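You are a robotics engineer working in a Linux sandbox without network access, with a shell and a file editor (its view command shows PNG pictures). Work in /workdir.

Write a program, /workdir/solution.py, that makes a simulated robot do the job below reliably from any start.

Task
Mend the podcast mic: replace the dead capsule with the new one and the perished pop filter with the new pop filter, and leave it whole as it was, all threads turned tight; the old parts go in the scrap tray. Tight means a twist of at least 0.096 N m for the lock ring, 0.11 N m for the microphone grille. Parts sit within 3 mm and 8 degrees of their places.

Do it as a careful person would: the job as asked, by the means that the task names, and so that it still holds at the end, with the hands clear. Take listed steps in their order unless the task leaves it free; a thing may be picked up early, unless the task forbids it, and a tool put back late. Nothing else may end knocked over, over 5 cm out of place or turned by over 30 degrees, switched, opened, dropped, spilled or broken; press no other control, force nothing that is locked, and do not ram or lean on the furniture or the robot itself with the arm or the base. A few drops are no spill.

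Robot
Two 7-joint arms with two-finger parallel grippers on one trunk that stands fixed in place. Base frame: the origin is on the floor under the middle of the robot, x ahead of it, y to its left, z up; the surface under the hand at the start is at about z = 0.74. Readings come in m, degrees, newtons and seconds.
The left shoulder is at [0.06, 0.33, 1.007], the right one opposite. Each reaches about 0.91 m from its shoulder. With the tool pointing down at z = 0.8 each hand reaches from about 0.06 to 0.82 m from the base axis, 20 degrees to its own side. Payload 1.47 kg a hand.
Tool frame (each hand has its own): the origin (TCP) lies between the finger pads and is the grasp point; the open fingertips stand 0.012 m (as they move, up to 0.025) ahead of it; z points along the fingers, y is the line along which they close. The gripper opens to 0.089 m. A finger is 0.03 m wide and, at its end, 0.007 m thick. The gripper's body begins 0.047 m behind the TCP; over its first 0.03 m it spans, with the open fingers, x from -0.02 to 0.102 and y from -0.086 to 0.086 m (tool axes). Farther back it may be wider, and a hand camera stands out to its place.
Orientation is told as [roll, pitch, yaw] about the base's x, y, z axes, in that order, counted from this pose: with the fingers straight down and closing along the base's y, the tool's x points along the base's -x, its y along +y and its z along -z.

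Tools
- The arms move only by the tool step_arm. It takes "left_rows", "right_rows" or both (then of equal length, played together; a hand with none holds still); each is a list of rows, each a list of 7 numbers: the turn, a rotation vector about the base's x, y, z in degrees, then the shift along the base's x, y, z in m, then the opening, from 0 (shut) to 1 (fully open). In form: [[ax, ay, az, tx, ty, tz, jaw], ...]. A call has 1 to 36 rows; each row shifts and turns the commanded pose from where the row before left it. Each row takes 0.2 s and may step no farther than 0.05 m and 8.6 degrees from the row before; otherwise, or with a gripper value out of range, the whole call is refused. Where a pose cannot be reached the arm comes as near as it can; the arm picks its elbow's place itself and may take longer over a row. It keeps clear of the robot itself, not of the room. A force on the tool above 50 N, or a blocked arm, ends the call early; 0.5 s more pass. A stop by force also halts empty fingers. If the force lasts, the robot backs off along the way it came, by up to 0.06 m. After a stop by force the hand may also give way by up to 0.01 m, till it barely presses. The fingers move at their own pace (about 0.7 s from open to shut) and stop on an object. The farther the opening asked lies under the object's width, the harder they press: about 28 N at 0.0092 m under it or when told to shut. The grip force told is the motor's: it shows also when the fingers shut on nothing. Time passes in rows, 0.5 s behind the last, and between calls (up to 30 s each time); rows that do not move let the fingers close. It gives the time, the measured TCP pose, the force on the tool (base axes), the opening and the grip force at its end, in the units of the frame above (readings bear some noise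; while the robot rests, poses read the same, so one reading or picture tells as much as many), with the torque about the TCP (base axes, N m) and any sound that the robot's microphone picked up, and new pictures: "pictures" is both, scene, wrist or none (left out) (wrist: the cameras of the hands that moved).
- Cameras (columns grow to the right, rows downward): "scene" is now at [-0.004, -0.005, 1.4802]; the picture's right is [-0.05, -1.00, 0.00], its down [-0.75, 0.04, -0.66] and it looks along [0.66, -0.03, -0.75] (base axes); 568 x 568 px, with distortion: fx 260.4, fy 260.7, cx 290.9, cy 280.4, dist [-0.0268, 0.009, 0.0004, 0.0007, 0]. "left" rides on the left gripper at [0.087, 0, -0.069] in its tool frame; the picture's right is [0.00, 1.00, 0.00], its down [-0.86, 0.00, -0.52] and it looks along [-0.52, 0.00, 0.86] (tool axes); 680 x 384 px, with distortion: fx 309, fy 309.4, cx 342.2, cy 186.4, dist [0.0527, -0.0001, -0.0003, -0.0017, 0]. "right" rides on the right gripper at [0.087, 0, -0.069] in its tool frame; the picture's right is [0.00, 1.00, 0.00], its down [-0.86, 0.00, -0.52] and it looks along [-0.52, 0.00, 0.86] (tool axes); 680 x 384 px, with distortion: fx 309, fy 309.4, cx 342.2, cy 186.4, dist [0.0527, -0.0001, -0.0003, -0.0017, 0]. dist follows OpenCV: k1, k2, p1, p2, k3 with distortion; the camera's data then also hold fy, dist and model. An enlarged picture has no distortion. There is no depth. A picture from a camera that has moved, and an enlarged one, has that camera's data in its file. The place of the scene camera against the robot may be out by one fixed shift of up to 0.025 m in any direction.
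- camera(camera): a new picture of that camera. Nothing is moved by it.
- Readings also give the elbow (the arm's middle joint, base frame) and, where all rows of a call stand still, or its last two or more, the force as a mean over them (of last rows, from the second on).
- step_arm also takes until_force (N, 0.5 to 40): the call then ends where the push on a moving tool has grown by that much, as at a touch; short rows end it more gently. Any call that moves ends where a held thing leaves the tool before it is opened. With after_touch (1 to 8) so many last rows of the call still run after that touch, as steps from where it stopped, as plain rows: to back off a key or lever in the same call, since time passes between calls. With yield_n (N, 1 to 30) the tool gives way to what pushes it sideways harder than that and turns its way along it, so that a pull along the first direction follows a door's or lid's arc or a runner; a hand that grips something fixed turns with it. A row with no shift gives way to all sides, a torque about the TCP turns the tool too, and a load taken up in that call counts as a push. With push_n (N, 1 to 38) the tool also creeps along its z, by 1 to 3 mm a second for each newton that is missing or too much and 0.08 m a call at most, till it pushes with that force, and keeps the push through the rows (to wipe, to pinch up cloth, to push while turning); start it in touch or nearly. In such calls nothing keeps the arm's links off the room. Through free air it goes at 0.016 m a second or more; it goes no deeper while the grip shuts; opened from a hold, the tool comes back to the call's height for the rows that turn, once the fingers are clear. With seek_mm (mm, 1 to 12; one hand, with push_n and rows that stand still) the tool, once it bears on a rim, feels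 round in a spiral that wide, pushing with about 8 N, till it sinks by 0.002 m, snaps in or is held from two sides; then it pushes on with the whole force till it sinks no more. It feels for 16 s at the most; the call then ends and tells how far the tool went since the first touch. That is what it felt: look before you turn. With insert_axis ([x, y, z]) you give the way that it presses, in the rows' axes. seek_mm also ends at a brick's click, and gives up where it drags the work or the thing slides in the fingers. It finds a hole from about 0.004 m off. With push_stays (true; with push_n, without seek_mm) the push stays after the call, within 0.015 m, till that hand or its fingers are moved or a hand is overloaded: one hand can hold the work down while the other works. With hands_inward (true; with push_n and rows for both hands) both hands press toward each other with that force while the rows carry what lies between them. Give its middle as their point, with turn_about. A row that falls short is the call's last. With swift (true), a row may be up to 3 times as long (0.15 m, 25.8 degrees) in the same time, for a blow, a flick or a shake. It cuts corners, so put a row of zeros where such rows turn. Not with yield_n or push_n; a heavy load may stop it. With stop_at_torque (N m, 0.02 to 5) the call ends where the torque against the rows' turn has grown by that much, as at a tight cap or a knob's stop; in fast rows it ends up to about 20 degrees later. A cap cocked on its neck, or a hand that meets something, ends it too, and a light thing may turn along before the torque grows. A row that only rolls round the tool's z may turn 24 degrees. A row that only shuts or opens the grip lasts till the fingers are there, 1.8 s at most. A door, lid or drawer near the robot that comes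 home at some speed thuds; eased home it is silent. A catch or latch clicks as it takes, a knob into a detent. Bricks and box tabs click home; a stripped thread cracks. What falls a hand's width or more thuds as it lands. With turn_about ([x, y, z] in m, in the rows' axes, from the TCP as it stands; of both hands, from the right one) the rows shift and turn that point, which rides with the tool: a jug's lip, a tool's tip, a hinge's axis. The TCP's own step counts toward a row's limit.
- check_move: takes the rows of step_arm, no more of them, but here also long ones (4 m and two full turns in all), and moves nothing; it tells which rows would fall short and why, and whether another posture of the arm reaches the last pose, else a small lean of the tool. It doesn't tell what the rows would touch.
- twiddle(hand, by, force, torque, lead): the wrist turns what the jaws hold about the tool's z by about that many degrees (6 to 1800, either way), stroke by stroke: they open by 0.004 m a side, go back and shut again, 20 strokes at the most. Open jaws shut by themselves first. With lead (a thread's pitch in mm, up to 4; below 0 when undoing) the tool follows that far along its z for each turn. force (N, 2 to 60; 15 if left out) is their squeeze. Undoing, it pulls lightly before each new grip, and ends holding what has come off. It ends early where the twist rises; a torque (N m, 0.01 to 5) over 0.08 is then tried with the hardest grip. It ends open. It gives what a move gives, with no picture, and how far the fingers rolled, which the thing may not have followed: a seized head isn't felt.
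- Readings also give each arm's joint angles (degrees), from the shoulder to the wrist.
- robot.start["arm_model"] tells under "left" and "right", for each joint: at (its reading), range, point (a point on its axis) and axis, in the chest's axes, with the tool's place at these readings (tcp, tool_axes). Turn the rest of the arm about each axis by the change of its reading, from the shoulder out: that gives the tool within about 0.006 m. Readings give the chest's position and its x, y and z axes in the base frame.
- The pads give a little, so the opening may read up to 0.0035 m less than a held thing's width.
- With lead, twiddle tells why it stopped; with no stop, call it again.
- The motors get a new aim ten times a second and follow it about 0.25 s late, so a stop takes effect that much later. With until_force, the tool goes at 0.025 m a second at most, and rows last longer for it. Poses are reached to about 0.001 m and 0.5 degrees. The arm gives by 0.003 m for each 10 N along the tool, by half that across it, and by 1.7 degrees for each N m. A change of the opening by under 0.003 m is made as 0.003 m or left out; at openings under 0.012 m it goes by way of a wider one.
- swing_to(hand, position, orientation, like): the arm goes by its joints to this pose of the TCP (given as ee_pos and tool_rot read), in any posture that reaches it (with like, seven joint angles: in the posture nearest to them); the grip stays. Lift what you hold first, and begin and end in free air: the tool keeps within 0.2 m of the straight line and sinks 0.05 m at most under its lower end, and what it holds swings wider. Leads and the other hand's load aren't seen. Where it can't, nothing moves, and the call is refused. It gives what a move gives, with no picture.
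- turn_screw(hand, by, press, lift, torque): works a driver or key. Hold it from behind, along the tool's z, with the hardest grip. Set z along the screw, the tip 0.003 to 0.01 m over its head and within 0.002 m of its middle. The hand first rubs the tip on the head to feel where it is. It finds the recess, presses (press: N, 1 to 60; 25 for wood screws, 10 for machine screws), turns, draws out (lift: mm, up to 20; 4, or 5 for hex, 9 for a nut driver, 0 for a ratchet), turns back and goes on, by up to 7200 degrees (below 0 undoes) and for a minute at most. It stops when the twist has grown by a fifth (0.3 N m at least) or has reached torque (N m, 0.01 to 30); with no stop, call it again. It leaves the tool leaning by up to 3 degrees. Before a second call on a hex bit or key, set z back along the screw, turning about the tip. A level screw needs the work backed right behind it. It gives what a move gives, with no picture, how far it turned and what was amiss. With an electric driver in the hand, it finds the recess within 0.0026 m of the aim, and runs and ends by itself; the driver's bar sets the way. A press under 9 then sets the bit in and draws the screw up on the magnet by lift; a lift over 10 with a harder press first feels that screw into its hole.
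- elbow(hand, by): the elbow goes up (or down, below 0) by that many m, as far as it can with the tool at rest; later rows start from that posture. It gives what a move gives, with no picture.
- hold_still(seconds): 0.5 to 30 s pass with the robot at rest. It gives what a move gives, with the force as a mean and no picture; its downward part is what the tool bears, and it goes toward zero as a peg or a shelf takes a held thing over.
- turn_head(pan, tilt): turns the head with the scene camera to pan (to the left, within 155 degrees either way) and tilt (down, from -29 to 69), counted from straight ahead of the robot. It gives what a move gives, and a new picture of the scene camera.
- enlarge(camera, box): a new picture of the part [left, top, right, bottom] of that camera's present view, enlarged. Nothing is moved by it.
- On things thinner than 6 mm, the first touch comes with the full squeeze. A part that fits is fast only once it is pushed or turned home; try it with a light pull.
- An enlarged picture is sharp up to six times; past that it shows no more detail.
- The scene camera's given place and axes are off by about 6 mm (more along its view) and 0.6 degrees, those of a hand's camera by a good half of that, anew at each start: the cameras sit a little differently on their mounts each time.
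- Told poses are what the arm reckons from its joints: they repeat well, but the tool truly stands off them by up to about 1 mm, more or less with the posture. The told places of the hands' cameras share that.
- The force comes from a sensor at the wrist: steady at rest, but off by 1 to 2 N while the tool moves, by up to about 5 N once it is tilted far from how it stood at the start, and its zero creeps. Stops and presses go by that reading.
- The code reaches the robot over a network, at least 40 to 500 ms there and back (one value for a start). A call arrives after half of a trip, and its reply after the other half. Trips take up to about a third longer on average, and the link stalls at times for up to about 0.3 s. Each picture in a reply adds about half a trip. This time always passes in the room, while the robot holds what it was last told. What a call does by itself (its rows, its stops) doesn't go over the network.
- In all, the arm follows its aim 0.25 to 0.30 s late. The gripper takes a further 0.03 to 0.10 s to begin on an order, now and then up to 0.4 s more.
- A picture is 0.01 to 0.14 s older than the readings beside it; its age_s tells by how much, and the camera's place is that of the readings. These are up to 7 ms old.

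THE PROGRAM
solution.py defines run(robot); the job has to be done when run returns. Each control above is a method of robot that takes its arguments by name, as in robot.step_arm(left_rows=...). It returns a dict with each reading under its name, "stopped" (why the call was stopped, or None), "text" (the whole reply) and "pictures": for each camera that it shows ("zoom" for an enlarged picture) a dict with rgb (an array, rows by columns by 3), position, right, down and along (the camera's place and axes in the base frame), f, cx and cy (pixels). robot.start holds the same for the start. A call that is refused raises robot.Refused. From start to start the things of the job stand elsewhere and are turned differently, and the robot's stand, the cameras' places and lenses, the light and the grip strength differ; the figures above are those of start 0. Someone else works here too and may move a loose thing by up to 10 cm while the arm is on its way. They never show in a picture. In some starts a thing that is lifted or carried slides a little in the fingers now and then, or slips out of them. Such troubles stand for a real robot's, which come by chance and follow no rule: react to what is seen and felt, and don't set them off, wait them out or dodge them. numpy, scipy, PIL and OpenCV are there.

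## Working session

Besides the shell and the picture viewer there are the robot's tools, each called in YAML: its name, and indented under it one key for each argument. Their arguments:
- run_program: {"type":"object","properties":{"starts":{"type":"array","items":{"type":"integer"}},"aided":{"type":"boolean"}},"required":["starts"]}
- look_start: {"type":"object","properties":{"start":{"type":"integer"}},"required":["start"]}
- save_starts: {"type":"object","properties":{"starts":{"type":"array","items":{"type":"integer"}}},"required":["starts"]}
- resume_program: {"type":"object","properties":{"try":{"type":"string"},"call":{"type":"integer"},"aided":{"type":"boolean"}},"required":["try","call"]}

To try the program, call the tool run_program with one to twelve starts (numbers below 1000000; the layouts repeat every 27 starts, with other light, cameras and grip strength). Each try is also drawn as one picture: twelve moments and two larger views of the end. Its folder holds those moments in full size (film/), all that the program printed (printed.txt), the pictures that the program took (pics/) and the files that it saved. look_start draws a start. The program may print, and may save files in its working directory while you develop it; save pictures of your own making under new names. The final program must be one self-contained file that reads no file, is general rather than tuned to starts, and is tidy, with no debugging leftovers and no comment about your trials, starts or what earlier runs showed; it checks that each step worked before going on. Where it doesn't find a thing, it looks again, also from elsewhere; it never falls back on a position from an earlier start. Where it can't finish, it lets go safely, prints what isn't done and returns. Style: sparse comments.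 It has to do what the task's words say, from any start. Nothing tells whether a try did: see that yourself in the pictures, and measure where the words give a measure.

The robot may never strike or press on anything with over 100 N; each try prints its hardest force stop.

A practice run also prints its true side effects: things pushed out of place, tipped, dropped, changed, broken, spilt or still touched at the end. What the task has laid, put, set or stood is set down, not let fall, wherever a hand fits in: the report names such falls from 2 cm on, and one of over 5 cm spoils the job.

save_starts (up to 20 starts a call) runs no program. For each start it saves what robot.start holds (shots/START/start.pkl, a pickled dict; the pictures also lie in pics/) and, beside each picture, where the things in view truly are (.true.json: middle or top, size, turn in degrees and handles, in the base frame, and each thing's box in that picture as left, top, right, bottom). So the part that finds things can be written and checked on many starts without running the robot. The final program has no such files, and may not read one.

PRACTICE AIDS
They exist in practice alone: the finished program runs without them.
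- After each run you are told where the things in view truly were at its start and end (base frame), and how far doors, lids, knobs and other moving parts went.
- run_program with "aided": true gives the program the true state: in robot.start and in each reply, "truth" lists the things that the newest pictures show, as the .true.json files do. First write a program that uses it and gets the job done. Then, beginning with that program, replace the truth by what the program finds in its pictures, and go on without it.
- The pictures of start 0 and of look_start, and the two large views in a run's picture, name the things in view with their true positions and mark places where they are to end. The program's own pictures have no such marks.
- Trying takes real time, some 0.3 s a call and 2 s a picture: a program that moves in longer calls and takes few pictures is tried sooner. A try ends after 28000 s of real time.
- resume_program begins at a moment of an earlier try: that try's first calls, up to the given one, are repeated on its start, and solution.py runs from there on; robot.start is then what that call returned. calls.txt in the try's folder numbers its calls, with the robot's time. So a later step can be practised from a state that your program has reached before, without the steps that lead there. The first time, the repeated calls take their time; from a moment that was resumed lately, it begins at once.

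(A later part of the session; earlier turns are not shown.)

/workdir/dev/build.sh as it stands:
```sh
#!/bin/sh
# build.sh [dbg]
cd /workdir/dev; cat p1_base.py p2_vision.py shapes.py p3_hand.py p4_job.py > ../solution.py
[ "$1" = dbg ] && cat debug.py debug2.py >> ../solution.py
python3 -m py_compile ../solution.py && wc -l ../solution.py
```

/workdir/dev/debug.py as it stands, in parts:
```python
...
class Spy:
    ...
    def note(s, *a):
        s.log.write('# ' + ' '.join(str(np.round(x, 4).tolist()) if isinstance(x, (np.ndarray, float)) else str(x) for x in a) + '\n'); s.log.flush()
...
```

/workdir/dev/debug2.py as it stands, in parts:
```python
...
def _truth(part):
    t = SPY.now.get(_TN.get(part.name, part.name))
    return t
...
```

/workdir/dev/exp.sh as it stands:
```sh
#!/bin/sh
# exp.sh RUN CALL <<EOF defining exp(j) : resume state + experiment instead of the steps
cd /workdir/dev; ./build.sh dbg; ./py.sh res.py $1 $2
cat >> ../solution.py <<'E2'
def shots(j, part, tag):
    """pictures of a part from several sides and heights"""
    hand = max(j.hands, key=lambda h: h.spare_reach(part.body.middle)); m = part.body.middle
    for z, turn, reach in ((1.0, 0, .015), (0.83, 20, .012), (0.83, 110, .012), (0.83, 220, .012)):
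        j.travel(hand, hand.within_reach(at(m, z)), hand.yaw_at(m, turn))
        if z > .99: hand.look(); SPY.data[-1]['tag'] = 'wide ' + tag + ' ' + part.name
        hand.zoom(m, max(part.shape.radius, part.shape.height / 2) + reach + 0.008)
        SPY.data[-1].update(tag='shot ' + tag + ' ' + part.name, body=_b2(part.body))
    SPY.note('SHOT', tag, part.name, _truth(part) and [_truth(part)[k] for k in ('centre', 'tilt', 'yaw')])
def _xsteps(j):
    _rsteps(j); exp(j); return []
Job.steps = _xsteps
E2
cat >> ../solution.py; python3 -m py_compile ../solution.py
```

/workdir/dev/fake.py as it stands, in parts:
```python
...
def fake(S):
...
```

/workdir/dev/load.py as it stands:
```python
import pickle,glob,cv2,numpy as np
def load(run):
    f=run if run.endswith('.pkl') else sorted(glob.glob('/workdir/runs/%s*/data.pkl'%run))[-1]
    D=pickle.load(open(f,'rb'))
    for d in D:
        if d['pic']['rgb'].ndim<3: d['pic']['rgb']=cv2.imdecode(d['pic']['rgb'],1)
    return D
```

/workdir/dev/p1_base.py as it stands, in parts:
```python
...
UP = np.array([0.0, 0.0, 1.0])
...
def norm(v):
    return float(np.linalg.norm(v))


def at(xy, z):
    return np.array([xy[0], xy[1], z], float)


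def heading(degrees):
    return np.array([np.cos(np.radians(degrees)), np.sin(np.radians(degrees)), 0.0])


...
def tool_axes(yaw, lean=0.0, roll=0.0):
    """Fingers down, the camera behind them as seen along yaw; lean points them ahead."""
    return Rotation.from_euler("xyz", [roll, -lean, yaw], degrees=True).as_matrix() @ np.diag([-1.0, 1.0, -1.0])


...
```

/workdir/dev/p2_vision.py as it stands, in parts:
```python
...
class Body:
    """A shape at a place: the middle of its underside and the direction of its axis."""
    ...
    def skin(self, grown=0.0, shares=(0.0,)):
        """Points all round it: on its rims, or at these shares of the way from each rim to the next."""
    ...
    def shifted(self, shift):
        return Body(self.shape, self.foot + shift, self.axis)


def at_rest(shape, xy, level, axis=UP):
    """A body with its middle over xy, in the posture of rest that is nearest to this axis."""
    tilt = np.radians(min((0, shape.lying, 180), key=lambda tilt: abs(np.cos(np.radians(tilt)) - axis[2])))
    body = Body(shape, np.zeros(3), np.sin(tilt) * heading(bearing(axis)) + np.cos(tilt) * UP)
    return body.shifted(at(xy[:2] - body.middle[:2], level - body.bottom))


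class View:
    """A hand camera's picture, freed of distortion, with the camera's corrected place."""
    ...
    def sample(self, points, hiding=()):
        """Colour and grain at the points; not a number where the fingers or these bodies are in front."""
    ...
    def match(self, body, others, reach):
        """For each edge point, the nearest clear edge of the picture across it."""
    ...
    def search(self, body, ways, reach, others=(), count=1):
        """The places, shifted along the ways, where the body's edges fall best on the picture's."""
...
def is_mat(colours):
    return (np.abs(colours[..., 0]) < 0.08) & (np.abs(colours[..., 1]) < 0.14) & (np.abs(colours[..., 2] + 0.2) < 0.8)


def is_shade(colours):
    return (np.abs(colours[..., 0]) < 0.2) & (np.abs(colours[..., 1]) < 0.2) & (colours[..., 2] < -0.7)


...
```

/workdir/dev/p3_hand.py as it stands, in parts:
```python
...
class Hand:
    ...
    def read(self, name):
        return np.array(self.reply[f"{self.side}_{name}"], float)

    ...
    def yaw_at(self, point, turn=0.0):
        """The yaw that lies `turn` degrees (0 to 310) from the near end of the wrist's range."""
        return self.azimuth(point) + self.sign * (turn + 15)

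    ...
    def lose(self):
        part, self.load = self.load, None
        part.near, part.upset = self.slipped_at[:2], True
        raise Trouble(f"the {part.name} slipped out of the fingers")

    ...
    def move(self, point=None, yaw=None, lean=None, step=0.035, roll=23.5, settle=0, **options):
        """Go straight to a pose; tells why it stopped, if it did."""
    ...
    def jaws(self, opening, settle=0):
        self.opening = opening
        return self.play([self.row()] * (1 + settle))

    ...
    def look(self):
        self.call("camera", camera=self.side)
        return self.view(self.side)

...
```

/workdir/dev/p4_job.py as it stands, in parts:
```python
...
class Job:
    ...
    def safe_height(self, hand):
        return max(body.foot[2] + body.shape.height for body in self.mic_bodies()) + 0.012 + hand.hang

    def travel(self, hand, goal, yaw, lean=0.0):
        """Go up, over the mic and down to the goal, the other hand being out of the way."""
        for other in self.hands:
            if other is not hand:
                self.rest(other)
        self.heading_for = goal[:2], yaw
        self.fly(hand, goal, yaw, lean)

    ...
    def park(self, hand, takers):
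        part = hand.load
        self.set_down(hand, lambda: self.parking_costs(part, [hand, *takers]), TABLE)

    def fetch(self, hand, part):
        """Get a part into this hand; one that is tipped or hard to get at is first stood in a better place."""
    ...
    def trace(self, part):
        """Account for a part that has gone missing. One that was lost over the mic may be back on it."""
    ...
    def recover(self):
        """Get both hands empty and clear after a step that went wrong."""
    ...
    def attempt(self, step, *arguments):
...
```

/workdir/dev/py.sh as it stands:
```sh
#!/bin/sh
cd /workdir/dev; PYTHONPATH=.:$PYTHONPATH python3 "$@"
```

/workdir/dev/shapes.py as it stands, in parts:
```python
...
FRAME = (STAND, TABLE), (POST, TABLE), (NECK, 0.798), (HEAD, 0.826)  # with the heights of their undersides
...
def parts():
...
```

resume_program:
  try: "063_start19"
  call: 218
  aided: true

```text
start 19: the program ran to its end; ended at 341 s after 2 calls; force stops 0; side effects: none; picture: runs/066_start19/film.png
truly, at the start (base frame, m): podcast mic middle [0.566, 0.013, 0.795], turned -151.0 degrees; new capsule middle [0.609, -0.253, 0.765], turned 166.0 degrees; new pop filter middle [0.554, -0.353, 0.755], turned -179.0 degrees; foam windshield middle [0.566, 0.013, 0.875], turned -151.0 degrees; microphone grille middle [0.566, 0.013, 0.86], turned -151.0 degrees; scrap top [0.544, 0.274, 0.744], turned -126.0 degrees; scrap tray middle [0.544, 0.274, 0.752], turned -126.0 degrees
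truly, at the end (base frame, m): podcast mic middle [0.566, 0.013, 0.795], turned -151.0 degrees; new capsule middle [0.609, -0.253, 0.765], turned 166.0 degrees; damping ring middle [0.449, -0.063, 0.744], turned -158.0 degrees; resonator cap middle [0.579, 0.139, 0.745], turned 66.0 degrees; new pop filter middle [0.554, -0.353, 0.755], turned -179.0 degrees; foam windshield middle [0.675, -0.077, 0.768], turned -174.0 degrees; lock ring middle [0.711, -0.18, 0.75], turned -47.0 degrees; microphone grille middle [0.492, 0.133, 0.773], turned -12.0 degrees; dead capsule middle [0.531, 0.26, 0.763], turned 97.0 degrees; perished pop filter middle [0.55, 0.285, 0.761], turned 135.0 degrees; scrap top [0.545, 0.274, 0.744], turned -126.0 degrees; scrap tray middle [0.545, 0.274, 0.752], turned -126.0 degrees; spares board middle [0.584, -0.301, 0.745], turned -80.0 degrees; red tour t-shirt middle [0.6, 0.701, 0.781], its own corners (two of the hem, then the upper outer ends) [[0.464, 0.745, 0.742], [0.6, 0.719, 0.741], [0.514, 0.624, 0.743], [0.53, 0.78, 0.741]], the middle of its top edge [0.739, 0.692, 0.749], 13% lying open
Traceback (most recent call last):
  File "solution.py", line 1554, in run
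    _run(SPY)
    ~~~~^^^^^
  File "solution.py", line 1490, in run
    steps = job.steps()
  File "solution.py", line 1643, in _xsteps
    _rsteps(j); exp(j); return []
                ~~~^^^
  File "solution.py", line 1649, in exp
    j.attempt(j.fetch, hand, part)
    ~~~~~~~~~^^^^^^^^^^^^^^^^^^^^^
  File "solution.py", line 1614, in _attempt2
    _STATES[SPY.n - 1] = (step.__name__, [p.name for p in a], _state(self)); _pickle.dump(_STATES, open('states.pkl', 'wb'))
                                          ^^^^^^
AttributeError: 'Hand' object has no attribute 'name'

t 340 calls 3 cpu 0
```

```bash
cd /workdir/dev; cat > /tmp/exp1.py <<'EOF'
def exp(j):
    hand = j.worker
    for part, r, ang in ((j.damper, .046, 200), (j.cap, .048, 20), (j.lock, .05, 110), (j.new_filter, .05, 290), (j.new_capsule, .045, 160), (j.grille, .052, 250)):
        try:
            j.attempt(lambda: j.fetch(hand, part))
            p = at(j.mic, 0) + r * heading(ang)
            j.travel(hand, at(p, j.safe_height(hand)), hand.yaw_at(j.mic))
            hand.move(at(p, 0.875), until_force=4)
            SPY.note('DROP', part.name, hand.position)
            hand.slipped_at = hand.position
            hand.jaws(hand.gap + 0.012, settle=3)
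            try: hand.lose()
            except Trouble: pass
            j.recover()
            hand.look()
            SPY.note('LANDED', part.name, _truth(part) and [_truth(part)[k] for k in ('centre', 'tilt', 'yaw')], 'mic', j.mic)
            def again():
                j.trace(part); j.fetch(hand, part); j.park(hand, [])
            j.attempt(again)
            SPY.note('RECOVERED', part.name, 't', SPY.t)
        except Trouble as e:
            SPY.note('FAILED', part.name, e)
EOF
./exp.sh 063_start19 218 < /tmp/exp1.py
```

```text
1616 ../solution.py
('put_on', ['new capsule'])
```

resume_program:
  try: "063_start19"
  call: 218
  aided: true

```text
start 19: the program ran to its end; ended at 2381 s after 953 calls; force stops 1, the hardest at 50 N; side effects: mc capsule on the floor; mc grille on the floor; picture: runs/067_start19/film.png
truly, at the start (base frame, m): podcast mic middle [0.566, 0.013, 0.795], turned -151.0 degrees; new capsule middle [0.609, -0.253, 0.765], turned 166.0 degrees; new pop filter middle [0.554, -0.353, 0.755], turned -179.0 degrees; foam windshield middle [0.566, 0.013, 0.875], turned -151.0 degrees; microphone grille middle [0.566, 0.013, 0.86], turned -151.0 degrees; scrap top [0.544, 0.274, 0.744], turned -126.0 degrees; scrap tray middle [0.544, 0.274, 0.752], turned -126.0 degrees
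truly, at the end (base frame, m): podcast mic middle [0.566, 0.013, 0.795], turned -151.0 degrees; new capsule middle [0.516, 0.032, 0.018], turned -100.0 degrees; damping ring middle [0.522, -0.118, 0.744], turned 136.0 degrees; resonator cap middle [0.632, 0.036, 0.753], turned -82.0 degrees; new pop filter middle [0.457, -0.072, 0.749], turned -23.0 degrees; foam windshield middle [0.675, -0.077, 0.768], turned -174.0 degrees; lock ring middle [0.583, 0.135, 0.75], turned 3.0 degrees; dead capsule middle [0.531, 0.26, 0.763], turned 97.0 degrees; perished pop filter middle [0.55, 0.285, 0.761], turned 135.0 degrees; scrap top [0.545, 0.274, 0.744], turned -126.0 degrees; scrap tray middle [0.545, 0.274, 0.752], turned -126.0 degrees; spares board middle [0.585, -0.302, 0.745], turned -80.0 degrees
Trouble: the resonator cap is out of reach
Trouble: the resonator cap is out of reach
Trouble: the resonator cap is out of reach
Trouble: the left hand did not get to [0.886 0.183 0.837]
Trouble: the left hand did not get to [0.886 0.183 0.82 ]
Trouble: the fingers are not round the resonator cap
Trouble: the fingers are not round the resonator cap
Trouble: the fingers are not round the resonator cap
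Trouble: the new capsule is not in view
Trouble: the new capsule is not in view
Trouble: the new capsule is not in view
Trouble: the new capsule is not in view
Trouble: the new capsule is not in view
Trouble: the new capsule is not in view
Trouble: the new capsule is not in view
Trouble: the new capsule is not in view
Trouble: the grille is not in view
Trouble: the grille is not in view
Trouble: the grille is not in view
Trouble: the grille is not in view
Trouble: the grille is not in view
Trouble: the grille is not in view
Trouble: the grille is not in view
Trouble: the grille is not in view
The mic is mended.
t 2381 calls 954 cpu 961
```

```bash
cd /workdir; grep '^#' runs/067*/log.txt | grep -E 'DROP|LANDED|RECOVERED|FAILED|!!' | cut -c1-200
```

```text
# DROP damping ring [0.5238, -0.0029, 0.8751]
# LANDED damping ring [[0.484, -0.023, 0.744], 0, -129.0] mic [0.5665, 0.0125]
# RECOVERED damping ring t 398.9
# DROP resonator cap [0.6116, 0.0288, 0.8744]
# LANDED resonator cap [[0.632, 0.036, 0.753], 43, -82.0] mic [0.5665, 0.0125]
# FAILED resonator cap the fingers are not round the resonator cap
# DROP lock ring [0.5496, 0.0599, 0.8745]
# LANDED lock ring [[0.534, 0.105, 0.758], 90, 20.0] mic [0.5665, 0.0125]
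# RECOVERED lock ring t 1093.4
# DROP new pop filter [0.5834, -0.034, 0.8745]
# LANDED new pop filter [[0.614, -0.09, 0.749], 180, -164.0] mic [0.5665, 0.0125]
# RECOVERED new pop filter t 1316.0
# DROP new capsule [0.5242, 0.0275, 0.8748]
# LANDED new capsule [[0.516, 0.032, 0.018], 99, -100.0] mic [0.5665, 0.0125]
# FAILED new capsule the new capsule is not in view
# DROP grille [0.548, -0.0366, 0.8741]
# LANDED grille [[0.406, -0.141, 0.023], 90, -170.0] mic [0.5665, 0.0125]
# FAILED grille the grille is not in view
```

View /workdir/runs/067_start19/film.png

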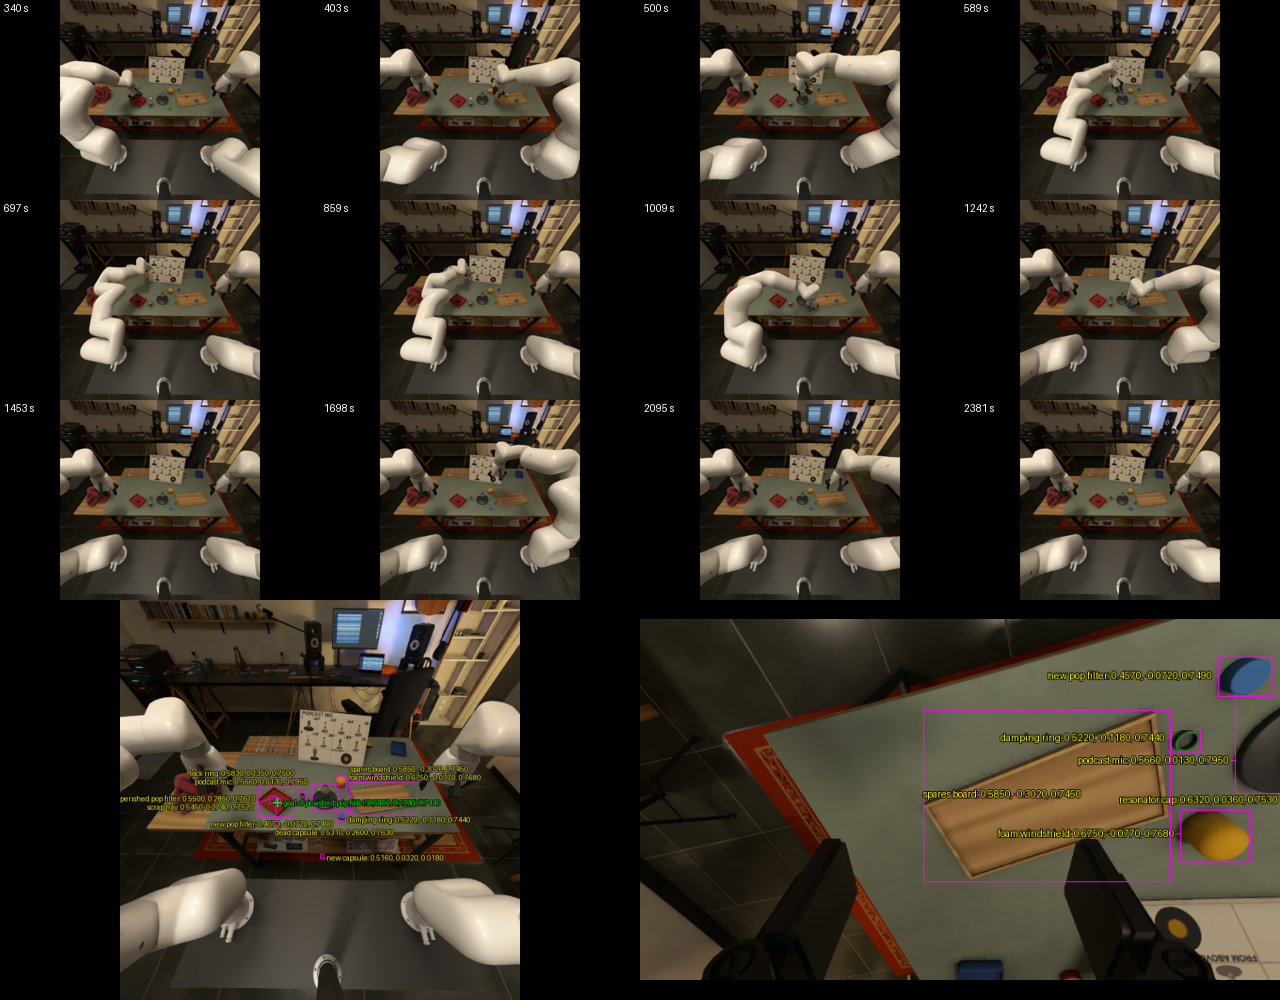

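```bash
cd /workdir; awk '/^[0-9]/{n=$1} /^#/{print n, $0}' runs/067*/log.txt | grep -E 'resonator|STEP|!!' | cut -c1-260 | sed -n 1,90p
```

```text
2 # ==== STEP <lambda> t 340.4 call 3
20 # ==== STEP again t 366.1 call 21
41 # ==== STEP <lambda> t 398.9 call 42
47 # SIGHT resonator cap True upright 0 [0.5789, 0.1386, 0.7453] err[-0.1, -0.4, 0.3] tilt0 q0.99 d[-0.6, -0.2, 0.0] t0.0
49 # SIGHT resonator cap True upright 0 [0.5791, 0.1389, 0.7453] err[0.1, -0.1, 0.3] tilt0 q0.96 d[0.1, 0.2, 0.0] t0.0
55 # DROP resonator cap [0.6116, 0.0288, 0.8744]
59 # LANDED resonator cap [[0.632, 0.036, 0.753], 43, -82.0] mic [0.5665, 0.0125]
59 # ==== STEP again t 426.4 call 60
62 # SIGHT resonator cap True upright 0 [0.6319, 0.0372, 0.7453] err[-0.1, 1.2, -7.7] tilt43 q0.61 d[-1.1, -1.7, 0.0] t0.0 | REC upright q0.61 e2.9 | col[0.1, 0.03, 0.56, 0.04] n56 True
68 # SIGHT resonator cap False upright 0 [0.6319, 0.0372, 0.7453] err[-0.1, 1.2, -7.7] tilt43 q0.53 d[-1.2, -0.1, 0.0] t0.0 | REC upright q0.52 e1.3
70 # SIGHT resonator cap False upright 0 [0.633, 0.036, 0.7453] err[1.0, 0.0, -7.7] tilt43 q0.53 d[-1.9, 0.1, 0.0] t0.0 | REC upright q0.53 e1.3
75 # SIGHT resonator cap False upright 0 [0.633, 0.036, 0.7453] err[1.0, 0.0, -7.7] tilt43 q0.52 d[-1.9, 1.5, 0.0] t0.0 | REC lying q0.54 e2.3
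76 # SIGHT resonator cap False upright 0 [0.852, 0.159, 0.7453] err[220.0, 123.0, -7.7] tilt43 q0.27 d[7.1, 13.9, 0.0] t0.0 | REC upright q0.27 e0.8
77 # SIGHT resonator cap False upright 0 [0.843, 0.042, 0.7453] err[211.0, 6.0, -7.7] tilt43 q0.26 d[7.3, 10.9, 0.0] t0.0 | REC lying q0.24 e0.6
78 # SIGHT resonator cap False upright 0 [0.819, -0.222, 0.7453] err[187.0, -258.0, -7.7] tilt43 q0.51 d[11.7, 10.1, 0.0] t0.0 | REC lying q0.50 e1.9
82 # SIGHT resonator cap False upright 0 [0.639, 0.045, 0.7453] err[7.0, 9.0, -7.7] tilt43 q0.34 d[0.6, -0.6, 0.0] t0.0 | REC lying q0.38 e1.7
83 # SIGHT resonator cap False upright 0 [0.846, 0.09, 0.7453] err[214.0, 54.0, -7.7] tilt43 q0.00 d[0.0, 0.0, 0.0] t0.0 | REC upright q0.00 e-inf
84 # SIGHT resonator cap False upright 0 [0.5294, -0.0252, 0.7565] err[-102.6, -61.2, 3.5] tilt43 q0.23 d[-8.4, 1.5, 0.0] t0.0 | REC lying q0.18 e-0.3
85 # SIGHT resonator cap False upright 0 [0.828, -0.177, 0.7453] err[196.0, -213.0, -7.7] tilt43 q0.21 d[10.2, 14.5, 0.0] t0.0 | REC upright q0.21 e0.8
88 # SIGHT resonator cap False upright 0 [0.846, 0.099, 0.7453] err[214.0, 63.0, -7.7] tilt43 q0.29 d[9.7, -6.7, 0.0] t0.0 | REC lying q0.33 e1.7
89 # SIGHT resonator cap False upright 0 [0.828, -0.123, 0.7453] err[196.0, -159.0, -7.7] tilt43 q0.00 d[0.0, 0.0, 0.0] t0.0 | REC upright q0.00 e-inf
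90 # SIGHT resonator cap False upright 0 [0.366, 0.003, 0.7453] err[-266.0, -33.0, -7.7] tilt43 q0.26 d[0.3, 11.8, 0.0] t0.0 | REC lying q0.29 e0.8
91 # SIGHT resonator cap False upright 0 [0.5168, 0.0136, 0.7565] err[-115.2, -22.4, 3.5] tilt43 q0.22 d[-6.5, 5.6, 0.0] t0.0 | REC upright q0.22 e-0.5
95 # SIGHT resonator cap False upright 0 [0.636, 0.033, 0.7453] err[4.0, -3.0, -7.7] tilt43 q0.53 d[-6.6, 7.3, 0.0] t0.0 | REC lying q0.47 e1.5
96 # SIGHT resonator cap False upright 0 [0.837, -0.015, 0.7453] err[205.0, -51.0, -7.7] tilt43 q0.00 d[0.0, 0.0, 0.0] t0.0 | REC upright q0.00 e-inf
97 # SIGHT resonator cap False upright 0 [0.5294, 0.058, 0.7565] err[-102.6, 22.0, 3.5] tilt43 q0.25 d[-4.7, 1.0, 0.0] t0.0 | REC lying q0.19 e-0.3
98 # SIGHT resonator cap False upright 0 [0.828, -0.189, 0.7453] err[196.0, -225.0, -7.7] tilt43 q0.00 d[0.0, 0.0, 0.0] t0.0 | REC upright q0.00 e-inf
102 # SIGHT resonator cap True lying -149 [0.6308, 0.0362, 0.7535] err[-1.2, 0.2, 0.5] tilt43 q0.55 d[-0.6, -7.3, 0.0] t0.0 | REC lying q0.65 e3.3 | col[0.08, 0.04, 0.79, 0.04] n66 True
107 # SIGHT resonator cap True upright 0 [0.6317, 0.037, 0.7453] err[-0.3, 1.0, -7.7] tilt43 q0.61 d[-1.3, -2.0, 0.0] t0.0 | REC upright q0.61 e2.8 | col[0.1, 0.03, 0.69, 0.04] n56 True
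113 # SIGHT resonator cap False upright 0 [0.6317, 0.037, 0.7453] err[-0.3, 1.0, -7.7] tilt43 q0.51 d[-0.5, -0.6, 0.0] t0.0 | REC upright q0.51 e1.3
115 # SIGHT resonator cap False upright 0 [0.633, 0.036, 0.7453] err[1.0, 0.0, -7.7] tilt43 q0.53 d[-1.7, 0.1, 0.0] t0.0 | REC lying q0.44 e1.6
116 # SIGHT resonator cap True lying -111 [0.5612, 0.0322, 0.7647] err[-70.8, -3.8, 11.7] tilt43 q0.00 d[0.0, 0.0, 0.0] t0.0 | REC lying q0.61 e3.0 | col[0.06, 0.1, 0.18, 0.08] n27 True
124 # SIGHT resonator cap True upright 0 [0.6312, 0.0369, 0.7453] err[-0.8, 0.9, -7.7] tilt43 q0.62 d[-1.8, -2.1, 0.0] t0.0 | REC upright q0.62 e2.7 | col[0.1, 0.03, 0.67, 0.04] n55 True
130 # SIGHT resonator cap False upright 0 [0.6312, 0.0369, 0.7453] err[-0.8, 0.9, -7.7] tilt43 q0.52 d[0.2, -0.7, 0.0] t0.0 | REC upright q0.52 e1.3
132 # SIGHT resonator cap False upright 0 [0.633, 0.036, 0.7453] err[1.0, 0.0, -7.7] tilt43 q0.51 d[-1.6, 0.1, 0.0] t0.0 | REC lying q0.45 e1.5
133 # SIGHT resonator cap True lying -110 [0.5611, 0.032, 0.7647] err[-70.9, -4.0, 11.7] tilt43 q0.00 d[0.0, 0.0, 0.0] t0.0 | REC lying q0.61 e3.2 | col[0.06, 0.1, 0.21, 0.08] n27 True
141 # SIGHT resonator cap False upright 0 [0.633, 0.039, 0.7453] err[1.0, 3.0, -7.7] tilt43 q0.60 d[-1.1, -2.5, 0.0] t0.0 | REC upright q0.59 e2.8 | col[0.1, 0.03, 0.75, 0.04] n56 True
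142 # SIGHT resonator cap False upright 0 [0.837, -0.09, 0.7453] err[205.0, -126.0, -7.7] tilt43 q0.24 d[0.6, -1.1, 0.0] t0.0 | REC lying q0.27 e1.0
143 # SIGHT resonator cap False upright 0 [0.843, 0.009, 0.7453] err[211.0, -27.0, -7.7] tilt43 q0.23 d[4.9, -11.0, 0.0] t0.0 | REC upright q0.23 e0.6
144 # SIGHT resonator cap False upright 0 [0.831, -0.156, 0.7453] err[199.0, -192.0, -7.7] tilt43 q0.23 d[-6.2, 7.0, 0.0] t0.0 | REC lying q0.23 e0.9
147 # SIGHT resonator cap False upright 0 [0.639, 0.045, 0.7453] err[7.0, 9.0, -7.7] tilt43 q0.37 d[-1.1, -2.5, 0.0] t0.0 | REC lying q0.43 e1.9
148 # SIGHT resonator cap False upright 0 [0.5323, -0.0281, 0.7565] err[-99.7, -64.1, 3.5] tilt43 q0.29 d[11.0, -12.9, 0.0] t0.0 | REC upright q0.28 e-0.6
149 # SIGHT resonator cap False upright 0 [0.852, 0.123, 0.7453] err[220.0, 87.0, -7.7] tilt43 q0.00 d[0.0, 0.0, 0.0] t0.0 | REC upright q0.00 e-inf
150 # SIGHT resonator cap False upright 0 [0.831, -0.15, 0.7453] err[199.0, -186.0, -7.7] tilt43 q0.21 d[-2.0, 9.6, 0.0] t0.0 | REC upright q0.21 e0.8
153 # SIGHT resonator cap False upright 0 [0.846, 0.072, 0.7453] err[214.0, 36.0, -7.7] tilt43 q0.28 d[8.4, -8.6, 0.0] t0.0 | REC lying q0.33 e1.8
154 # SIGHT resonator cap False upright 0 [0.366, 0.0, 0.7453] err[-266.0, -36.0, -7.7] tilt43 q0.28 d[0.3, -6.6, 0.0] t0.0 | REC lying q0.37 e1.6
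155 # SIGHT resonator cap False upright 0 [0.831, -0.144, 0.7453] err[199.0, -180.0, -7.7] tilt43 q0.00 d[0.0, 0.0, 0.0] t0.0 | REC upright q0.00 e-inf
156 # SIGHT resonator cap False upright 0 [0.5168, 0.0136, 0.7565] err[-115.2, -22.4, 3.5] tilt43 q0.22 d[-6.7, -6.1, 0.0] t0.0 | REC upright q0.22 e-0.5
160 # SIGHT resonator cap False upright 0 [0.636, 0.033, 0.7453] err[4.0, -3.0, -7.7] tilt43 q0.55 d[-5.3, 7.2, 0.0] t0.0 | REC upright q0.55 e1.0
161 # SIGHT resonator cap False upright 0 [0.834, -0.042, 0.7453] err[202.0, -78.0, -7.7] tilt43 q0.00 d[0.0, 0.0, 0.0] t0.0 | REC upright q0.00 e-inf
162 # SIGHT resonator cap True lying -97 [0.906, 0.181, 0.7535] err[274.0, 145.0, 0.5] tilt43 q0.27 d[-16.4, -7.4, 0.0] t0.0 | REC lying q0.76 e8.6 | col[0.06, 0.04, 0.8, 0.05] n107 True
175 # SIGHT resonator cap True lying 85 [0.8952, 0.1857, 0.7535] err[263.2, 149.7, 0.5] tilt43 q0.62 d[-5.5, 3.5, 0.0] t90.0 | REC lying q0.69 e5.3 | col[0.11, -0.01, 0.28, 0.08] n85 True
182 # SIGHT resonator cap False lying 85 [0.8952, 0.1857, 0.7535] err[263.2, 149.7, 0.5] tilt43 q0.48 d[-5.0, 0.5, 0.0] t90.0 | REC lying q0.52 e1.9
184 # SIGHT resonator cap False upright 0 [0.864, 0.009, 0.7453] err[232.0, -27.0, -7.7] tilt43 q0.34 d[14.4, 5.1, 0.0] t0.0 | REC lying q0.34 e1.3
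185 # SIGHT resonator cap False upright 0 [0.897, 0.135, 0.7453] err[265.0, 99.0, -7.7] tilt43 q0.19 d[13.7, -0.1, 0.0] t0.0 | REC upright q0.17 e-0.5
186 # SIGHT resonator cap True lying -101 [0.8887, 0.1755, 0.7535] err[256.7, 139.5, 0.5] tilt43 q0.45 d[-14.7, -11.5, 0.0] t0.0 | REC lying q0.64 e4.4 | col[0.11, -0.02, 0.18, 0.07] n73 True
189 # SIGHT resonator cap False lying -101 [0.8887, 0.1755, 0.7535] err[256.7, 139.5, 0.5] tilt43 q0.29 d[10.8, 11.0, 0.0] t90.0 | REC lying q0.46 e1.8
191 # SIGHT resonator cap False upright 0 [0.897, 0.177, 0.7453] err[265.0, 141.0, -7.7] tilt43 q0.27 d[15.2, -5.9, 0.0] t0.0 | REC lying q0.46 e1.6
192 # SIGHT resonator cap False upright 0 [0.897, 0.123, 0.7453] err[265.0, 87.0, -7.7] tilt43 q0.19 d[10.3, 1.5, 0.0] t0.0 | REC lying q0.41 e0.2
193 # SIGHT resonator cap False upright 0 [0.864, -0.003, 0.7453] err[232.0, -39.0, -7.7] tilt43 q0.25 d[13.0, 15.3, 0.0] t0.0 | REC lying q0.14 e0.3
199 # SIGHT resonator cap True lying 84 [0.8946, 0.1885, 0.7535] err[262.6, 152.5, 0.5] tilt43 q0.50 d[-5.4, -14.9, 0.0] t0.0 | REC lying q0.76 e5.5 | col[0.08, 0.02, 0.83, 0.06] n97 True
205 # SIGHT resonator cap False lying 84 [0.8946, 0.1885, 0.7535] err[262.6, 152.5, 0.5] tilt43 q0.44 d[-0.2, -3.0, 0.0] t90.0 | REC lying q0.49 e2.4
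207 # SIGHT resonator cap False upright 0 [0.864, 0.006, 0.7453] err[232.0, -30.0, -7.7] tilt43 q0.35 d[14.9, -1.4, 0.0] t0.0 | REC lying q0.34 e1.4
208 # SIGHT resonator cap False upright 0 [0.882, 0.117, 0.7453] err[250.0, 81.0, -7.7] tilt43 q0.00 d[0.0, 0.0, 0.0] t0.0 | REC lying q0.12 e0.1
209 # SIGHT resonator cap True lying -105 [0.8909, 0.174, 0.7535] err[258.9, 138.0, 0.5] tilt43 q0.52 d[-0.2, -15.0, 0.0] t0.0 | REC lying q0.65 e3.8 | col[0.11, -0.01, 0.31, 0.07] n69 True
212 # SIGHT resonator cap False lying -105 [0.8909, 0.174, 0.7535] err[258.9, 138.0, 0.5] tilt43 q0.21 d[-0.5, 2.1, 0.0] t90.0 | REC lying q0.41 e0.4
214 # SIGHT resonator cap False upright 0 [0.897, 0.123, 0.7453] err[265.0, 87.0, -7.7] tilt43 q0.20 d[7.8, -1.7, 0.0] t0.0 | REC lying q0.37 e0.2
215 # SIGHT resonator cap False upright 0 [0.864, -0.006, 0.7453] err[232.0, -42.0, -7.7] tilt43 q0.18 d[11.3, 11.5, 0.0] t0.0 | REC lying q0.14 e0.2
216 # SIGHT resonator cap False upright 0 [0.897, 0.171, 0.7453] err[265.0, 135.0, -7.7] tilt43 q0.33 d[14.9, 0.8, 0.0] t0.0 | REC upright q0.33 e0.4
222 # SIGHT resonator cap True lying 84 [0.9043, 0.1882, 0.7535] err[272.3, 152.2, 0.5] tilt43 q0.48 d[1.3, -11.5, 0.0] t0.0 | REC lying q0.72 e5.3 | col[0.09, 0.02, 0.73, 0.06] n91 True
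228 # SIGHT resonator cap False lying 84 [0.9043, 0.1882, 0.7535] err[272.3, 152.2, 0.5] tilt43 q0.50 d[-10.1, -3.3, 0.0] t90.0 | REC lying q0.56 e3.0 | col[0.1, -0.01, 0.23, 0.05] n81 True
230 # SIGHT resonator cap False upright 0 [0.897, 0.111, 0.7453] err[265.0, 75.0, -7.7] tilt43 q0.00 d[0.0, 0.0, 0.0] t0.0 | REC upright q0.00 e-0.4
231 # SIGHT resonator cap False upright 0 [0.897, 0.183, 0.7453] err[265.0, 147.0, -7.7] tilt43 q0.53 d[-14.3, -15.0, 0.0] t0.0 | REC lying q0.56 e2.8
232 # SIGHT resonator cap False upright 0 [0.867, 0.015, 0.7453] err[235.0, -21.0, -7.7] tilt43 q0.44 d[5.5, 15.4, 0.0] t0.0 | REC lying q0.26 e0.9
238 # SIGHT resonator cap False upright 0 [0.879, 0.126, 0.7453] err[247.0, 90.0, -7.7] tilt43 q0.21 d[-7.8, -8.1, 0.0] t0.0 | REC lying q0.25 e0.8
239 # SIGHT resonator cap False upright 0 [0.837, -0.15, 0.7453] err[205.0, -186.0, -7.7] tilt43 q0.40 d[15.1, 0.6, 0.0] t0.0 | REC lying q0.42 e0.9
240 # SIGHT resonator cap True lying -96 [0.8839, 0.1882, 0.7535] err[251.9, 152.2, 0.5] tilt43 q0.46 d[4.1, -12.1, 0.0] t0.0 | REC lying q0.86 e4.2 | col[0.07, 0.0, 0.28, 0.08] n47 True
246 # SIGHT resonator cap True lying -96 [0.8976, 0.1847, 0.7535] err[265.6, 148.7, 0.5] tilt43 q0.58 d[3.6, -2.7, 0.0] t90.0 | REC lying q0.63 e3.6 | col[0.11, 0.01, 0.51, 0.07] n84 True
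253 # SIGHT resonator cap True lying -100 [0.8998, 0.1841, 0.7535] err[267.8, 148.1, 0.5] tilt43 q0.61 d[2.5, -0.6, 0.0] t90.0 | REC lying q0.61 e3.2 | col[0.11, 0.0, 0.41, 0.06] n98 True
259 # SIGHT resonator cap True lying -99 [0.9028, 0.1841, 0.7535] err[270.8, 148.1, 0.5] tilt43 q0.62 d[3.1, -0.0, 0.0] t90.0 | REC lying q0.62 e3.4 | col[0.1, 0.01, 0.52, 0.06] n99 True
271 # SIGHT resonator cap False lying -99 [0.9028, 0.1841, 0.7535] err[270.8, 148.1, 0.5] tilt43 q0.62 d[7.6, -1.0, 0.0] t90.0 | REC lying q0.58 e3.8 | col[0.11, 0.01, 0.6, 0.07] n100 True
273 # SIGHT resonator cap False upright 0 [0.897, 0.18, 0.7453] err[265.0, 144.0, -7.7] tilt43 q0.60 d[-4.7, -12.0, 0.0] t0.0 | REC lying q0.57 e2.8 | col[0.11, 0.0, 0.36, 0.07] n101 True
274 # SIGHT resonator cap False upright 0 [0.897, 0.111, 0.7453] err[265.0, 75.0, -7.7] tilt43 q0.00 d[0.0, 0.0, 0.0] t0.0 | REC lying q0.56 e4.1 | col[0.09, 0.03, 0.79, 0.09] n49 True
275 # SIGHT resonator cap False upright 0 [0.87, 0.006, 0.7453] err[238.0, -30.0, -7.7] tilt43 q0.18 d[0.8, 1.8, 0.0] t0.0 | REC upright q0.19 e0.2
276 # SIGHT resonator cap False upright 0 [0.897, -0.006, 0.7453] err[265.0, -42.0, -7.7] tilt43 q0.31 d[9.6, 15.4, 0.0] t0.0 | REC lying q0.33 e0.4
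282 # SIGHT resonator cap False upright 0 [0.882, 0.117, 0.7453] err[250.0, 81.0, -7.7] tilt43 q0.21 d[3.8, 4.2, 0.0] t0.0 | REC lying q0.30 e0.9
283 # SIGHT resonator cap True lying -97 [0.9055, 0.1863, 0.7535] err[273.5, 150.3, 0.5] tilt43 q0.42 d[-0.8, -9.2, 0.0] t0.0 | REC lying q0.75 e4.1 | col[0.08, 0.02, 0.54, 0.08] n47 True
291 # FAILED resonator cap the fingers are not round the resonator cap
291 # ==== STEP <lambda> t 925.9 call 292
310 # ==== STEP again t 956.2 call 311
```

```bash
cd /workdir; grep -n -E 'STOP|force' runs/067*/log.txt | grep -v 'until_force' | cut -c1-300 | head; cat dev/debug.py; cat dev/dsheet.py dev/off.py dev/fake.py
```

```text
228:166 681.6 step_arm L n4 turn[0.2,-0.1,-0.0] shift[-0.3,0.6,-77.1] jaw0.0266 -> p[0.8883,0.1835,0.8577] r[0.4,46.3,172.9] F[0.2,0.2,-0.1] M[0.02,0.07,0.0] gap0.0268 g0.2 j[8,62,2,62,-13,10,13] STOP stopped in row 4 (left hand): the force on the tool passed its limit at 50 N (the readings are from
650:504 1302.9 step_arm R n1 turn[0.0,0.0,0.0] shift[0.0,0.0,0.0] jaw0.0346 -> p[0.4564,-0.0725,0.7686] r[0.0,-0.1,7.9] F[-0.8,0.7,-0.3] M[-0.1,-0.12,0.04] gap0.0352 g0.1 j[3,23,29,128,-20,34,-140] STOP stopped in row 1 (right hand): the held thing left the tool; the commanded pose is now the measur


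# ---- debug layer ----
import pickle as _pickle, sys as _sys, time as _time, traceback as _tb, builtins as _b
class Spy:
    def __init__(s, robot):
        s.r = robot; s.start = robot.start; s.Refused = robot.Refused; s.truth = {}; s.now = {}; s.data = []; s.n = 0
        s.log = open('log.txt', 'w'); s.t = 0; s.last = robot.start; s.up('start', {}, robot.start); s.cpu = _time.process_time()
    def note(s, *a):
        s.log.write('# ' + ' '.join(str(np.round(x, 4).tolist()) if isinstance(x, (np.ndarray, float)) else str(x) for x in a) + '\n'); s.log.flush()
    def where(s):
        f = _sys._getframe(2); names = []
        while f:
            if f.f_code.co_name not in ('<lambda>', 'call', 'run', '_run', '<module>', 'play', 'up') and 'solution' in f.f_code.co_filename: names.append(f.f_code.co_name)
            f = f.f_back
        return '<'.join(names[:6])
    def up(s, name, k, r):
        t = r.get('truth')
        if t is not None:
            s.now = {x['name']: x for x in (t['things'] if isinstance(t, dict) else t)}; s.truth.update(s.now)
        s.t = r.get('t', s.t); s.last = {**s.last, **{a: b for a, b in r.items() if a != 'pictures'}}
        side = 'left' if 'left_rows' in k or k.get('hand') == 'left' or k.get('camera') == 'left' else 'right'
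        d = ''
        for key, v in k.items():
            if key.endswith('_rows'):
                a = np.array(v); d += ' n%d turn%s shift%s jaw%.4f' % (len(a), np.round(a[:, :3].sum(0), 1).tolist(), np.round(a[:, 3:6].sum(0) * 1000, 1).tolist(), a[-1, 6] * 0.089)
            elif key not in ('hand', 'camera'): d += ' %s=%s' % (key, v)
        L = s.last; g = lambda n: L.get(side + '_' + n)
        line = '%d %.1f %s %s%s' % (s.n, s.t, name, side[0].upper(), d)
        if name not in ('camera', 'enlarge'):
            line += ' -> p%s r%s F%s M%s gap%s g%s j%s' % (g('ee_pos'), g('tool_rot'), g('ft_force'), g('moment'), g('finger_gap'), g('gripper_force'), [round(x) for x in g('joint angles')])
        if r.get('stopped'): line += ' STOP ' + str(r['stopped'])
        extra = {a: r[a] for a in r if a not in s.start and 'joints allow' not in a and 'mean' not in a and not any(w in a for w in ('taken', 'times'))}
        if extra and name != 'start': line += ' EXTRA ' + str(extra)
        for cam, p in (r.get('pictures') or {}).items():
            line += ' pic%d' % len(s.data)
            s.data.append(dict(tag=s.where() + ' ' + cam, pic=p, truth=dict(s.now), all=dict(s.truth), side=side, pos=np.array(g('ee_pos')), rot=np.array(g('tool_rot')), gap=g('finger_gap'), t=s.t, call=s.n))
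        s.log.write(line.replace(', ', ',') + ' @' + s.where() + '\n'); s.log.flush(); s.n += 1
        return r
    def __getattr__(s, n):
        def call(**k): return s.up(n, k, getattr(s.r, n)(**k))
        return call
    def save(s):
        for d in s.data:
            d['pic'] = {**d['pic'], 'rgb': cv2.imencode('.png', d['pic']['rgb'])[1]}
        _pickle.dump(s.data, open('data.pkl', 'wb'))
_view = Hand.view
def _hview(self, picture):
    self.robot.data[-1].update(mount=self.mount, correction=self.correction.copy(), mat=getattr(self, 'mat', None)); return _view(self, picture)
Hand.view = _hview
_run = run
def run(robot):
    global SPY
    SPY = Spy(robot)
    try:
        _run(SPY)
    except Exception:
        print(_tb.format_exc()[-1500:]); SPY.note(_tb.format_exc())
    print('t %.0f calls %d cpu %.0f' % (SPY.t, SPY.n, _time.process_time() - SPY.cpu)); SPY.save()
import sys,pickle,re
from PIL import Image,ImageDraw
from load import load
D=load(sys.argv[1]); pat=sys.argv[2]
cols=int(sys.argv[3]) if len(sys.argv)>3 else 3; w=int(sys.argv[4]) if len(sys.argv)>4 else 520
S=[(i,d) for i,d in enumerate(D) if re.search(pat,d['tag'])]
ims=[Image.fromarray(d['pic']['rgb']) for i,d in S]
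ims=[i.resize((w,int(i.height*w/i.width))) for i in ims]
h=max(i.height for i in ims)
W=Image.new('RGB',(w*min(cols,len(ims)),h*((len(ims)+cols-1)//cols)))
for k,(im,(i,d)) in enumerate(zip(ims,S)):
    ImageDraw.Draw(im).text((4,4),'%d %s'%(i,d['tag']),fill=(255,255,0)); W.paste(im,(w*(k%cols),h*(k//cols)))
W.save('/workdir/pics/a.png'); print(len(S),W.size)
"""offline helpers"""
import sys,os,json,glob; sys.path.insert(0,'/workdir/dev')
from load import load
from PIL import Image
for f in ('p1_base','p2_vision','shapes'):
    if os.path.exists(f'/workdir/dev/{f}.py'): exec(compile(open(f'/workdir/dev/{f}.py').read(),f,'exec'))
np.set_printoptions(precision=2,suppress=True,linewidth=170)
CAMERA=np.array([0.087,0,-0.069]); CAMERA_AXES=np.array([[0.0,1.0,0.0],[-0.855,0.0,-0.5186],[-0.5186,0.0,0.855]])
def view(d,c=None):
    c=d.get('correction',np.zeros(6)) if c is None else c
    r=d['rot']; return View(d['pic'],d['pos'],tool_axes(r[2],-r[1],r[0]),d['gap'],d.get('mount',(CAMERA,CAMERA_AXES.T)),c)
def draw(v,bodies,others=(),gain=1.6,up=1,crop=None,text=''):
    im=np.clip(v.rgb*gain,0,255).astype(np.uint8)
    if up!=1: im=cv2.resize(im,None,fx=up,fy=up,interpolation=cv2.INTER_CUBIC)
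    for b in bodies:
        P,N=v.edges(b,[o for o in list(bodies)+list(others) if o is not b])
        for u in v.project(P): cv2.circle(im,tuple(((u+.5)*up*8-4).round().astype(int)),8,(255,0,255),-1,cv2.LINE_AA,3)
    if crop is not None:
        c=(v.project(bodies[0].middle)*up).astype(int); h=int(crop*v.scale(bodies[0].middle)*up)
        im=cv2.resize(cv2.getRectSubPix(im,(2*h,2*h),(float(c[0]),float(c[1]))),(440,440),interpolation=cv2.INTER_AREA)
    cv2.putText(im,text,(3,14),0,0.45,(255,255,0),1)
    return im
def sheet(ims,cols=3,name='a',w=None):
    if w: ims=[cv2.resize(i,(w,int(i.shape[0]*w/i.shape[1])),interpolation=cv2.INTER_AREA) for i in ims]
    h=max(i.shape[0] for i in ims); w=max(i.shape[1] for i in ims)
    W=np.zeros((h*((len(ims)+cols-1)//cols),w*min(cols,len(ims)),3),np.uint8)
    for k,i in enumerate(ims): W[h*(k//cols):h*(k//cols)+i.shape[0],w*(k%cols):w*(k%cols)+i.shape[1]]=i
    Image.fromarray(W).save(f'/workdir/pics/{name}.png')
XY=np.eye(3)[:2]
def rough(views,m):
    A=[];b=[]
    for v in views:
        v.correct(np.zeros(6)); f=v.search(Body(FOAM,at(m,0.846)),np.eye(3),0.02); f,q=v.fit(f,np.eye(3))
        A.append(np.hstack([np.eye(3)[:,:2],-v.tool])); b.append(f.foot-UP*0.846)
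    p=np.linalg.lstsq(np.vstack(A),np.concatenate(b),rcond=None)[0]
    return p[:2],np.r_[p[2:],0,0,0]
def stats(v,b,others=()):
    P,N,T,W=v.match(b,others,0.0015); e=v.misfit(P,N,T)*1000
    L=(P-b.foot)@b.axes; out=np.sign(((v.project(P+0.001*(L*[1,1,0]/np.hypot(L[:,0],L[:,1])[:,None])@b.axes.T)-v.project(P))*N).sum(1))
    eye=(v.eye-b.foot)@b.axes; ang=np.abs(wrapped(np.degrees(np.arctan2(L[:,1],L[:,0])-np.arctan2(eye[1],eye[0]))))
    return np.c_[np.hypot(L[:,0],L[:,1])*1000,L[:,2]*1000,ang,-e*out,W]
def table(S,shape):
    S=np.vstack(S); used=np.zeros(len(S),bool)
    for r,z in shape.corners*1000:
        k=(abs(S[:,0]-r)<0.02)&(abs(S[:,1]-z)<0.02); used|=k
        if k.any(): print('  r%.1f z%.1f'%(r,z),' '.join('%3d:%5.2f(%d w%.1f)'%(a,np.median(S[j,3]),j.sum(),S[j,4].mean()) for a in range(0,180,30) for j in [k&(S[:,2]>=a)&(S[:,2]<a+30.01)] if j.any()))
    k=~used
    if k.any(): print('  sides',' '.join('z%d:%5.2f(%d w%.1f)'%(a,np.median(S[j,3]),j.sum(),S[j,4].mean()) for a in range(0,70,8) for j in [k&(S[:,1]>=a)&(S[:,1]<a+8)] if j.any()))
import sys,glob,pickle
src=''.join(open('/workdir/dev/%s.py'%f).read() for f in ('p1_base','p2_vision','shapes','p3_hand','p4_job'))
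exec(src)
def states(run): return pickle.load(open(sorted(glob.glob('/workdir/runs/%s*/states.pkl'%run))[-1],'rb'))
def fake(S):
    j=Job.__new__(Job); j.hands=[]; j.failures=[]
    for side in SHOULDER:
        h=Hand.__new__(Hand); h.side=side; h.sign=1 if side=='left' else -1; h.load=None; j.hands.append(h)
    j.left,j.right=j.hands; j.parts=parts()
    (j.foam, j.grille, j.old_filter, j.cap, j.lock, j.damper, j.old_capsule, j.new_capsule, j.new_filter) = j.parts
    j.mic=np.array(S['mic']); j.tray=Tray(np.array(S['tray'][1]),np.array(S['tray'][2]),S['tray'][0]); j.worker=j.left if S['worker']=='left' else j.right
    j.free=np.unpackbits(np.frombuffer(S['free'],np.uint8))[:GRID[...,0].size].reshape(GRID.shape[:2])>0
    P={p.name:p for p in j.parts}; j.stack=[P[n] for n in S['stack']]
    for n,(b,near) in S['parts'].items(): P[n].body=b and Body(P[n].shape,np.array(b[0]),np.array(b[1]))
    return j
```

```bash
cd /workdir/dev; cat load.py; cat > /tmp/ring.py <<'E'
import re,glob,sys
exec(open('/workdir/dev/fake.py').read())
from load import load
PARTS={p.name:p for p in parts()}
for run in sys.argv[1:]:
  for d in sorted(glob.glob('/workdir/runs/%s*'%run)):
    D=load(d.split('/')[-1]); pic=None
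    for line in open(d+'/log.txt'):
        m=re.search(r' pic(\d+)',line)
        if m and line[0].isdigit(): pic=int(m.group(1)); n=line.split()[0]
        m=re.match(r'# MIC \[(.*?)\]|# LANDED.*mic \[(.*?)\]',line)
        if m: mic=np.array(eval(m.group(1) or m.group(2)))
        m=re.match(r'# SIGHT (.*) True (\w+) (-?\d+) (\[.*?\]) (err(\[.*?\]))?.*col\[',line)
        if not m: continue
        part=PARTS[m.group(1)]; mid=np.array(eval(m.group(4)))
        ax={'upright':UP,'flipped':-UP,'lying':heading(int(m.group(3)))}[m.group(2)]
        b=at_rest(part.shape,mid,0.74,ax); b=b.shifted(mid-b.middle)
        x=D[pic]; r=x['rot']; v=View(x['pic'],x['pos'],tool_axes(r[2],-r[1],r[0]),x['gap'],x['mount'],x['correction'])
        radius=0.005+np.linalg.norm((b.skin()-b.middle)[:,:2],axis=1).max()
        ring=np.array([at(b.middle,b.bottom)+(radius+e)*heading(a) for a in range(0,360,15) for e in (0,.006)])
        try: hide=[Body(s,at(mic,z)) for s,z in FRAME]
        except NameError: hide=[]
        c=v.sample(ring,[b]+hide)-x['mat']; c=c[np.isfinite(c[:,0])]
        g=is_mat(c)|is_shade(c)|(c[:,0]>0.2)
        err=norm(eval(m.group(6))) if m.group(6) else -1
        print(d[-11:],n,part.name[:12],m.group(2)[:3],'err %.0f'%err,'n',len(c),'ground %.2f'%(g.mean() if len(c) else 1),'bright %.2f'%((c[:,2]>0.3).mean() if len(c) else 0), 'BAD'*(err>20))
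E
./py.sh /tmp/ring.py 067 065 064 > /tmp/ring.txt; grep BAD /tmp/ring.txt; echo; grep -v BAD /tmp/ring.txt | awk '{for(i=1;i<=NF;i++) if($i=="ground" && $(i+1)<0.9) print}'; wc -l /tmp/ring.txt
```

```text
import pickle,glob,cv2,numpy as np
def load(run):
    f=run if run.endswith('.pkl') else sorted(glob.glob('/workdir/runs/%s*/data.pkl'%run))[-1]
    D=pickle.load(open(f,'rb'))
    for d in D:
        if d['pic']['rgb'].ndim<3: d['pic']['rgb']=cv2.imdecode(d['pic']['rgb'],1)
    return D
067_start19 116 resonator ca lyi err 72 n 0 ground 1.00 bright 0.00 BAD
067_start19 133 resonator ca lyi err 72 n 0 ground 1.00 bright 0.00 BAD
067_start19 162 resonator ca lyi err 310 n 27 ground 0.67 bright 0.81 BAD
067_start19 175 resonator ca lyi err 303 n 28 ground 0.25 bright 0.54 BAD
067_start19 186 resonator ca lyi err 292 n 34 ground 0.41 bright 0.50 BAD
067_start19 199 resonator ca lyi err 304 n 30 ground 0.80 bright 0.87 BAD
067_start19 209 resonator ca lyi err 293 n 33 ground 0.42 bright 0.58 BAD
067_start19 222 resonator ca lyi err 312 n 31 ground 0.58 bright 0.97 BAD
067_start19 240 resonator ca lyi err 294 n 31 ground 0.94 bright 0.42 BAD
067_start19 246 resonator ca lyi err 304 n 37 ground 0.54 bright 0.41 BAD
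067_start19 253 resonator ca lyi err 306 n 43 ground 0.37 bright 0.53 BAD
067_start19 259 resonator ca lyi err 309 n 42 ground 0.33 bright 0.57 BAD
067_start19 283 resonator ca lyi err 312 n 24 ground 0.88 bright 0.79 BAD
/065_start1 122 resonator ca lyi err 112 n 41 ground 0.63 bright 0.00 BAD

067_start19 322 lock ring lyi err 1 n 32 ground 0.81 bright 0.09 
99 /tmp/ring.txt
```

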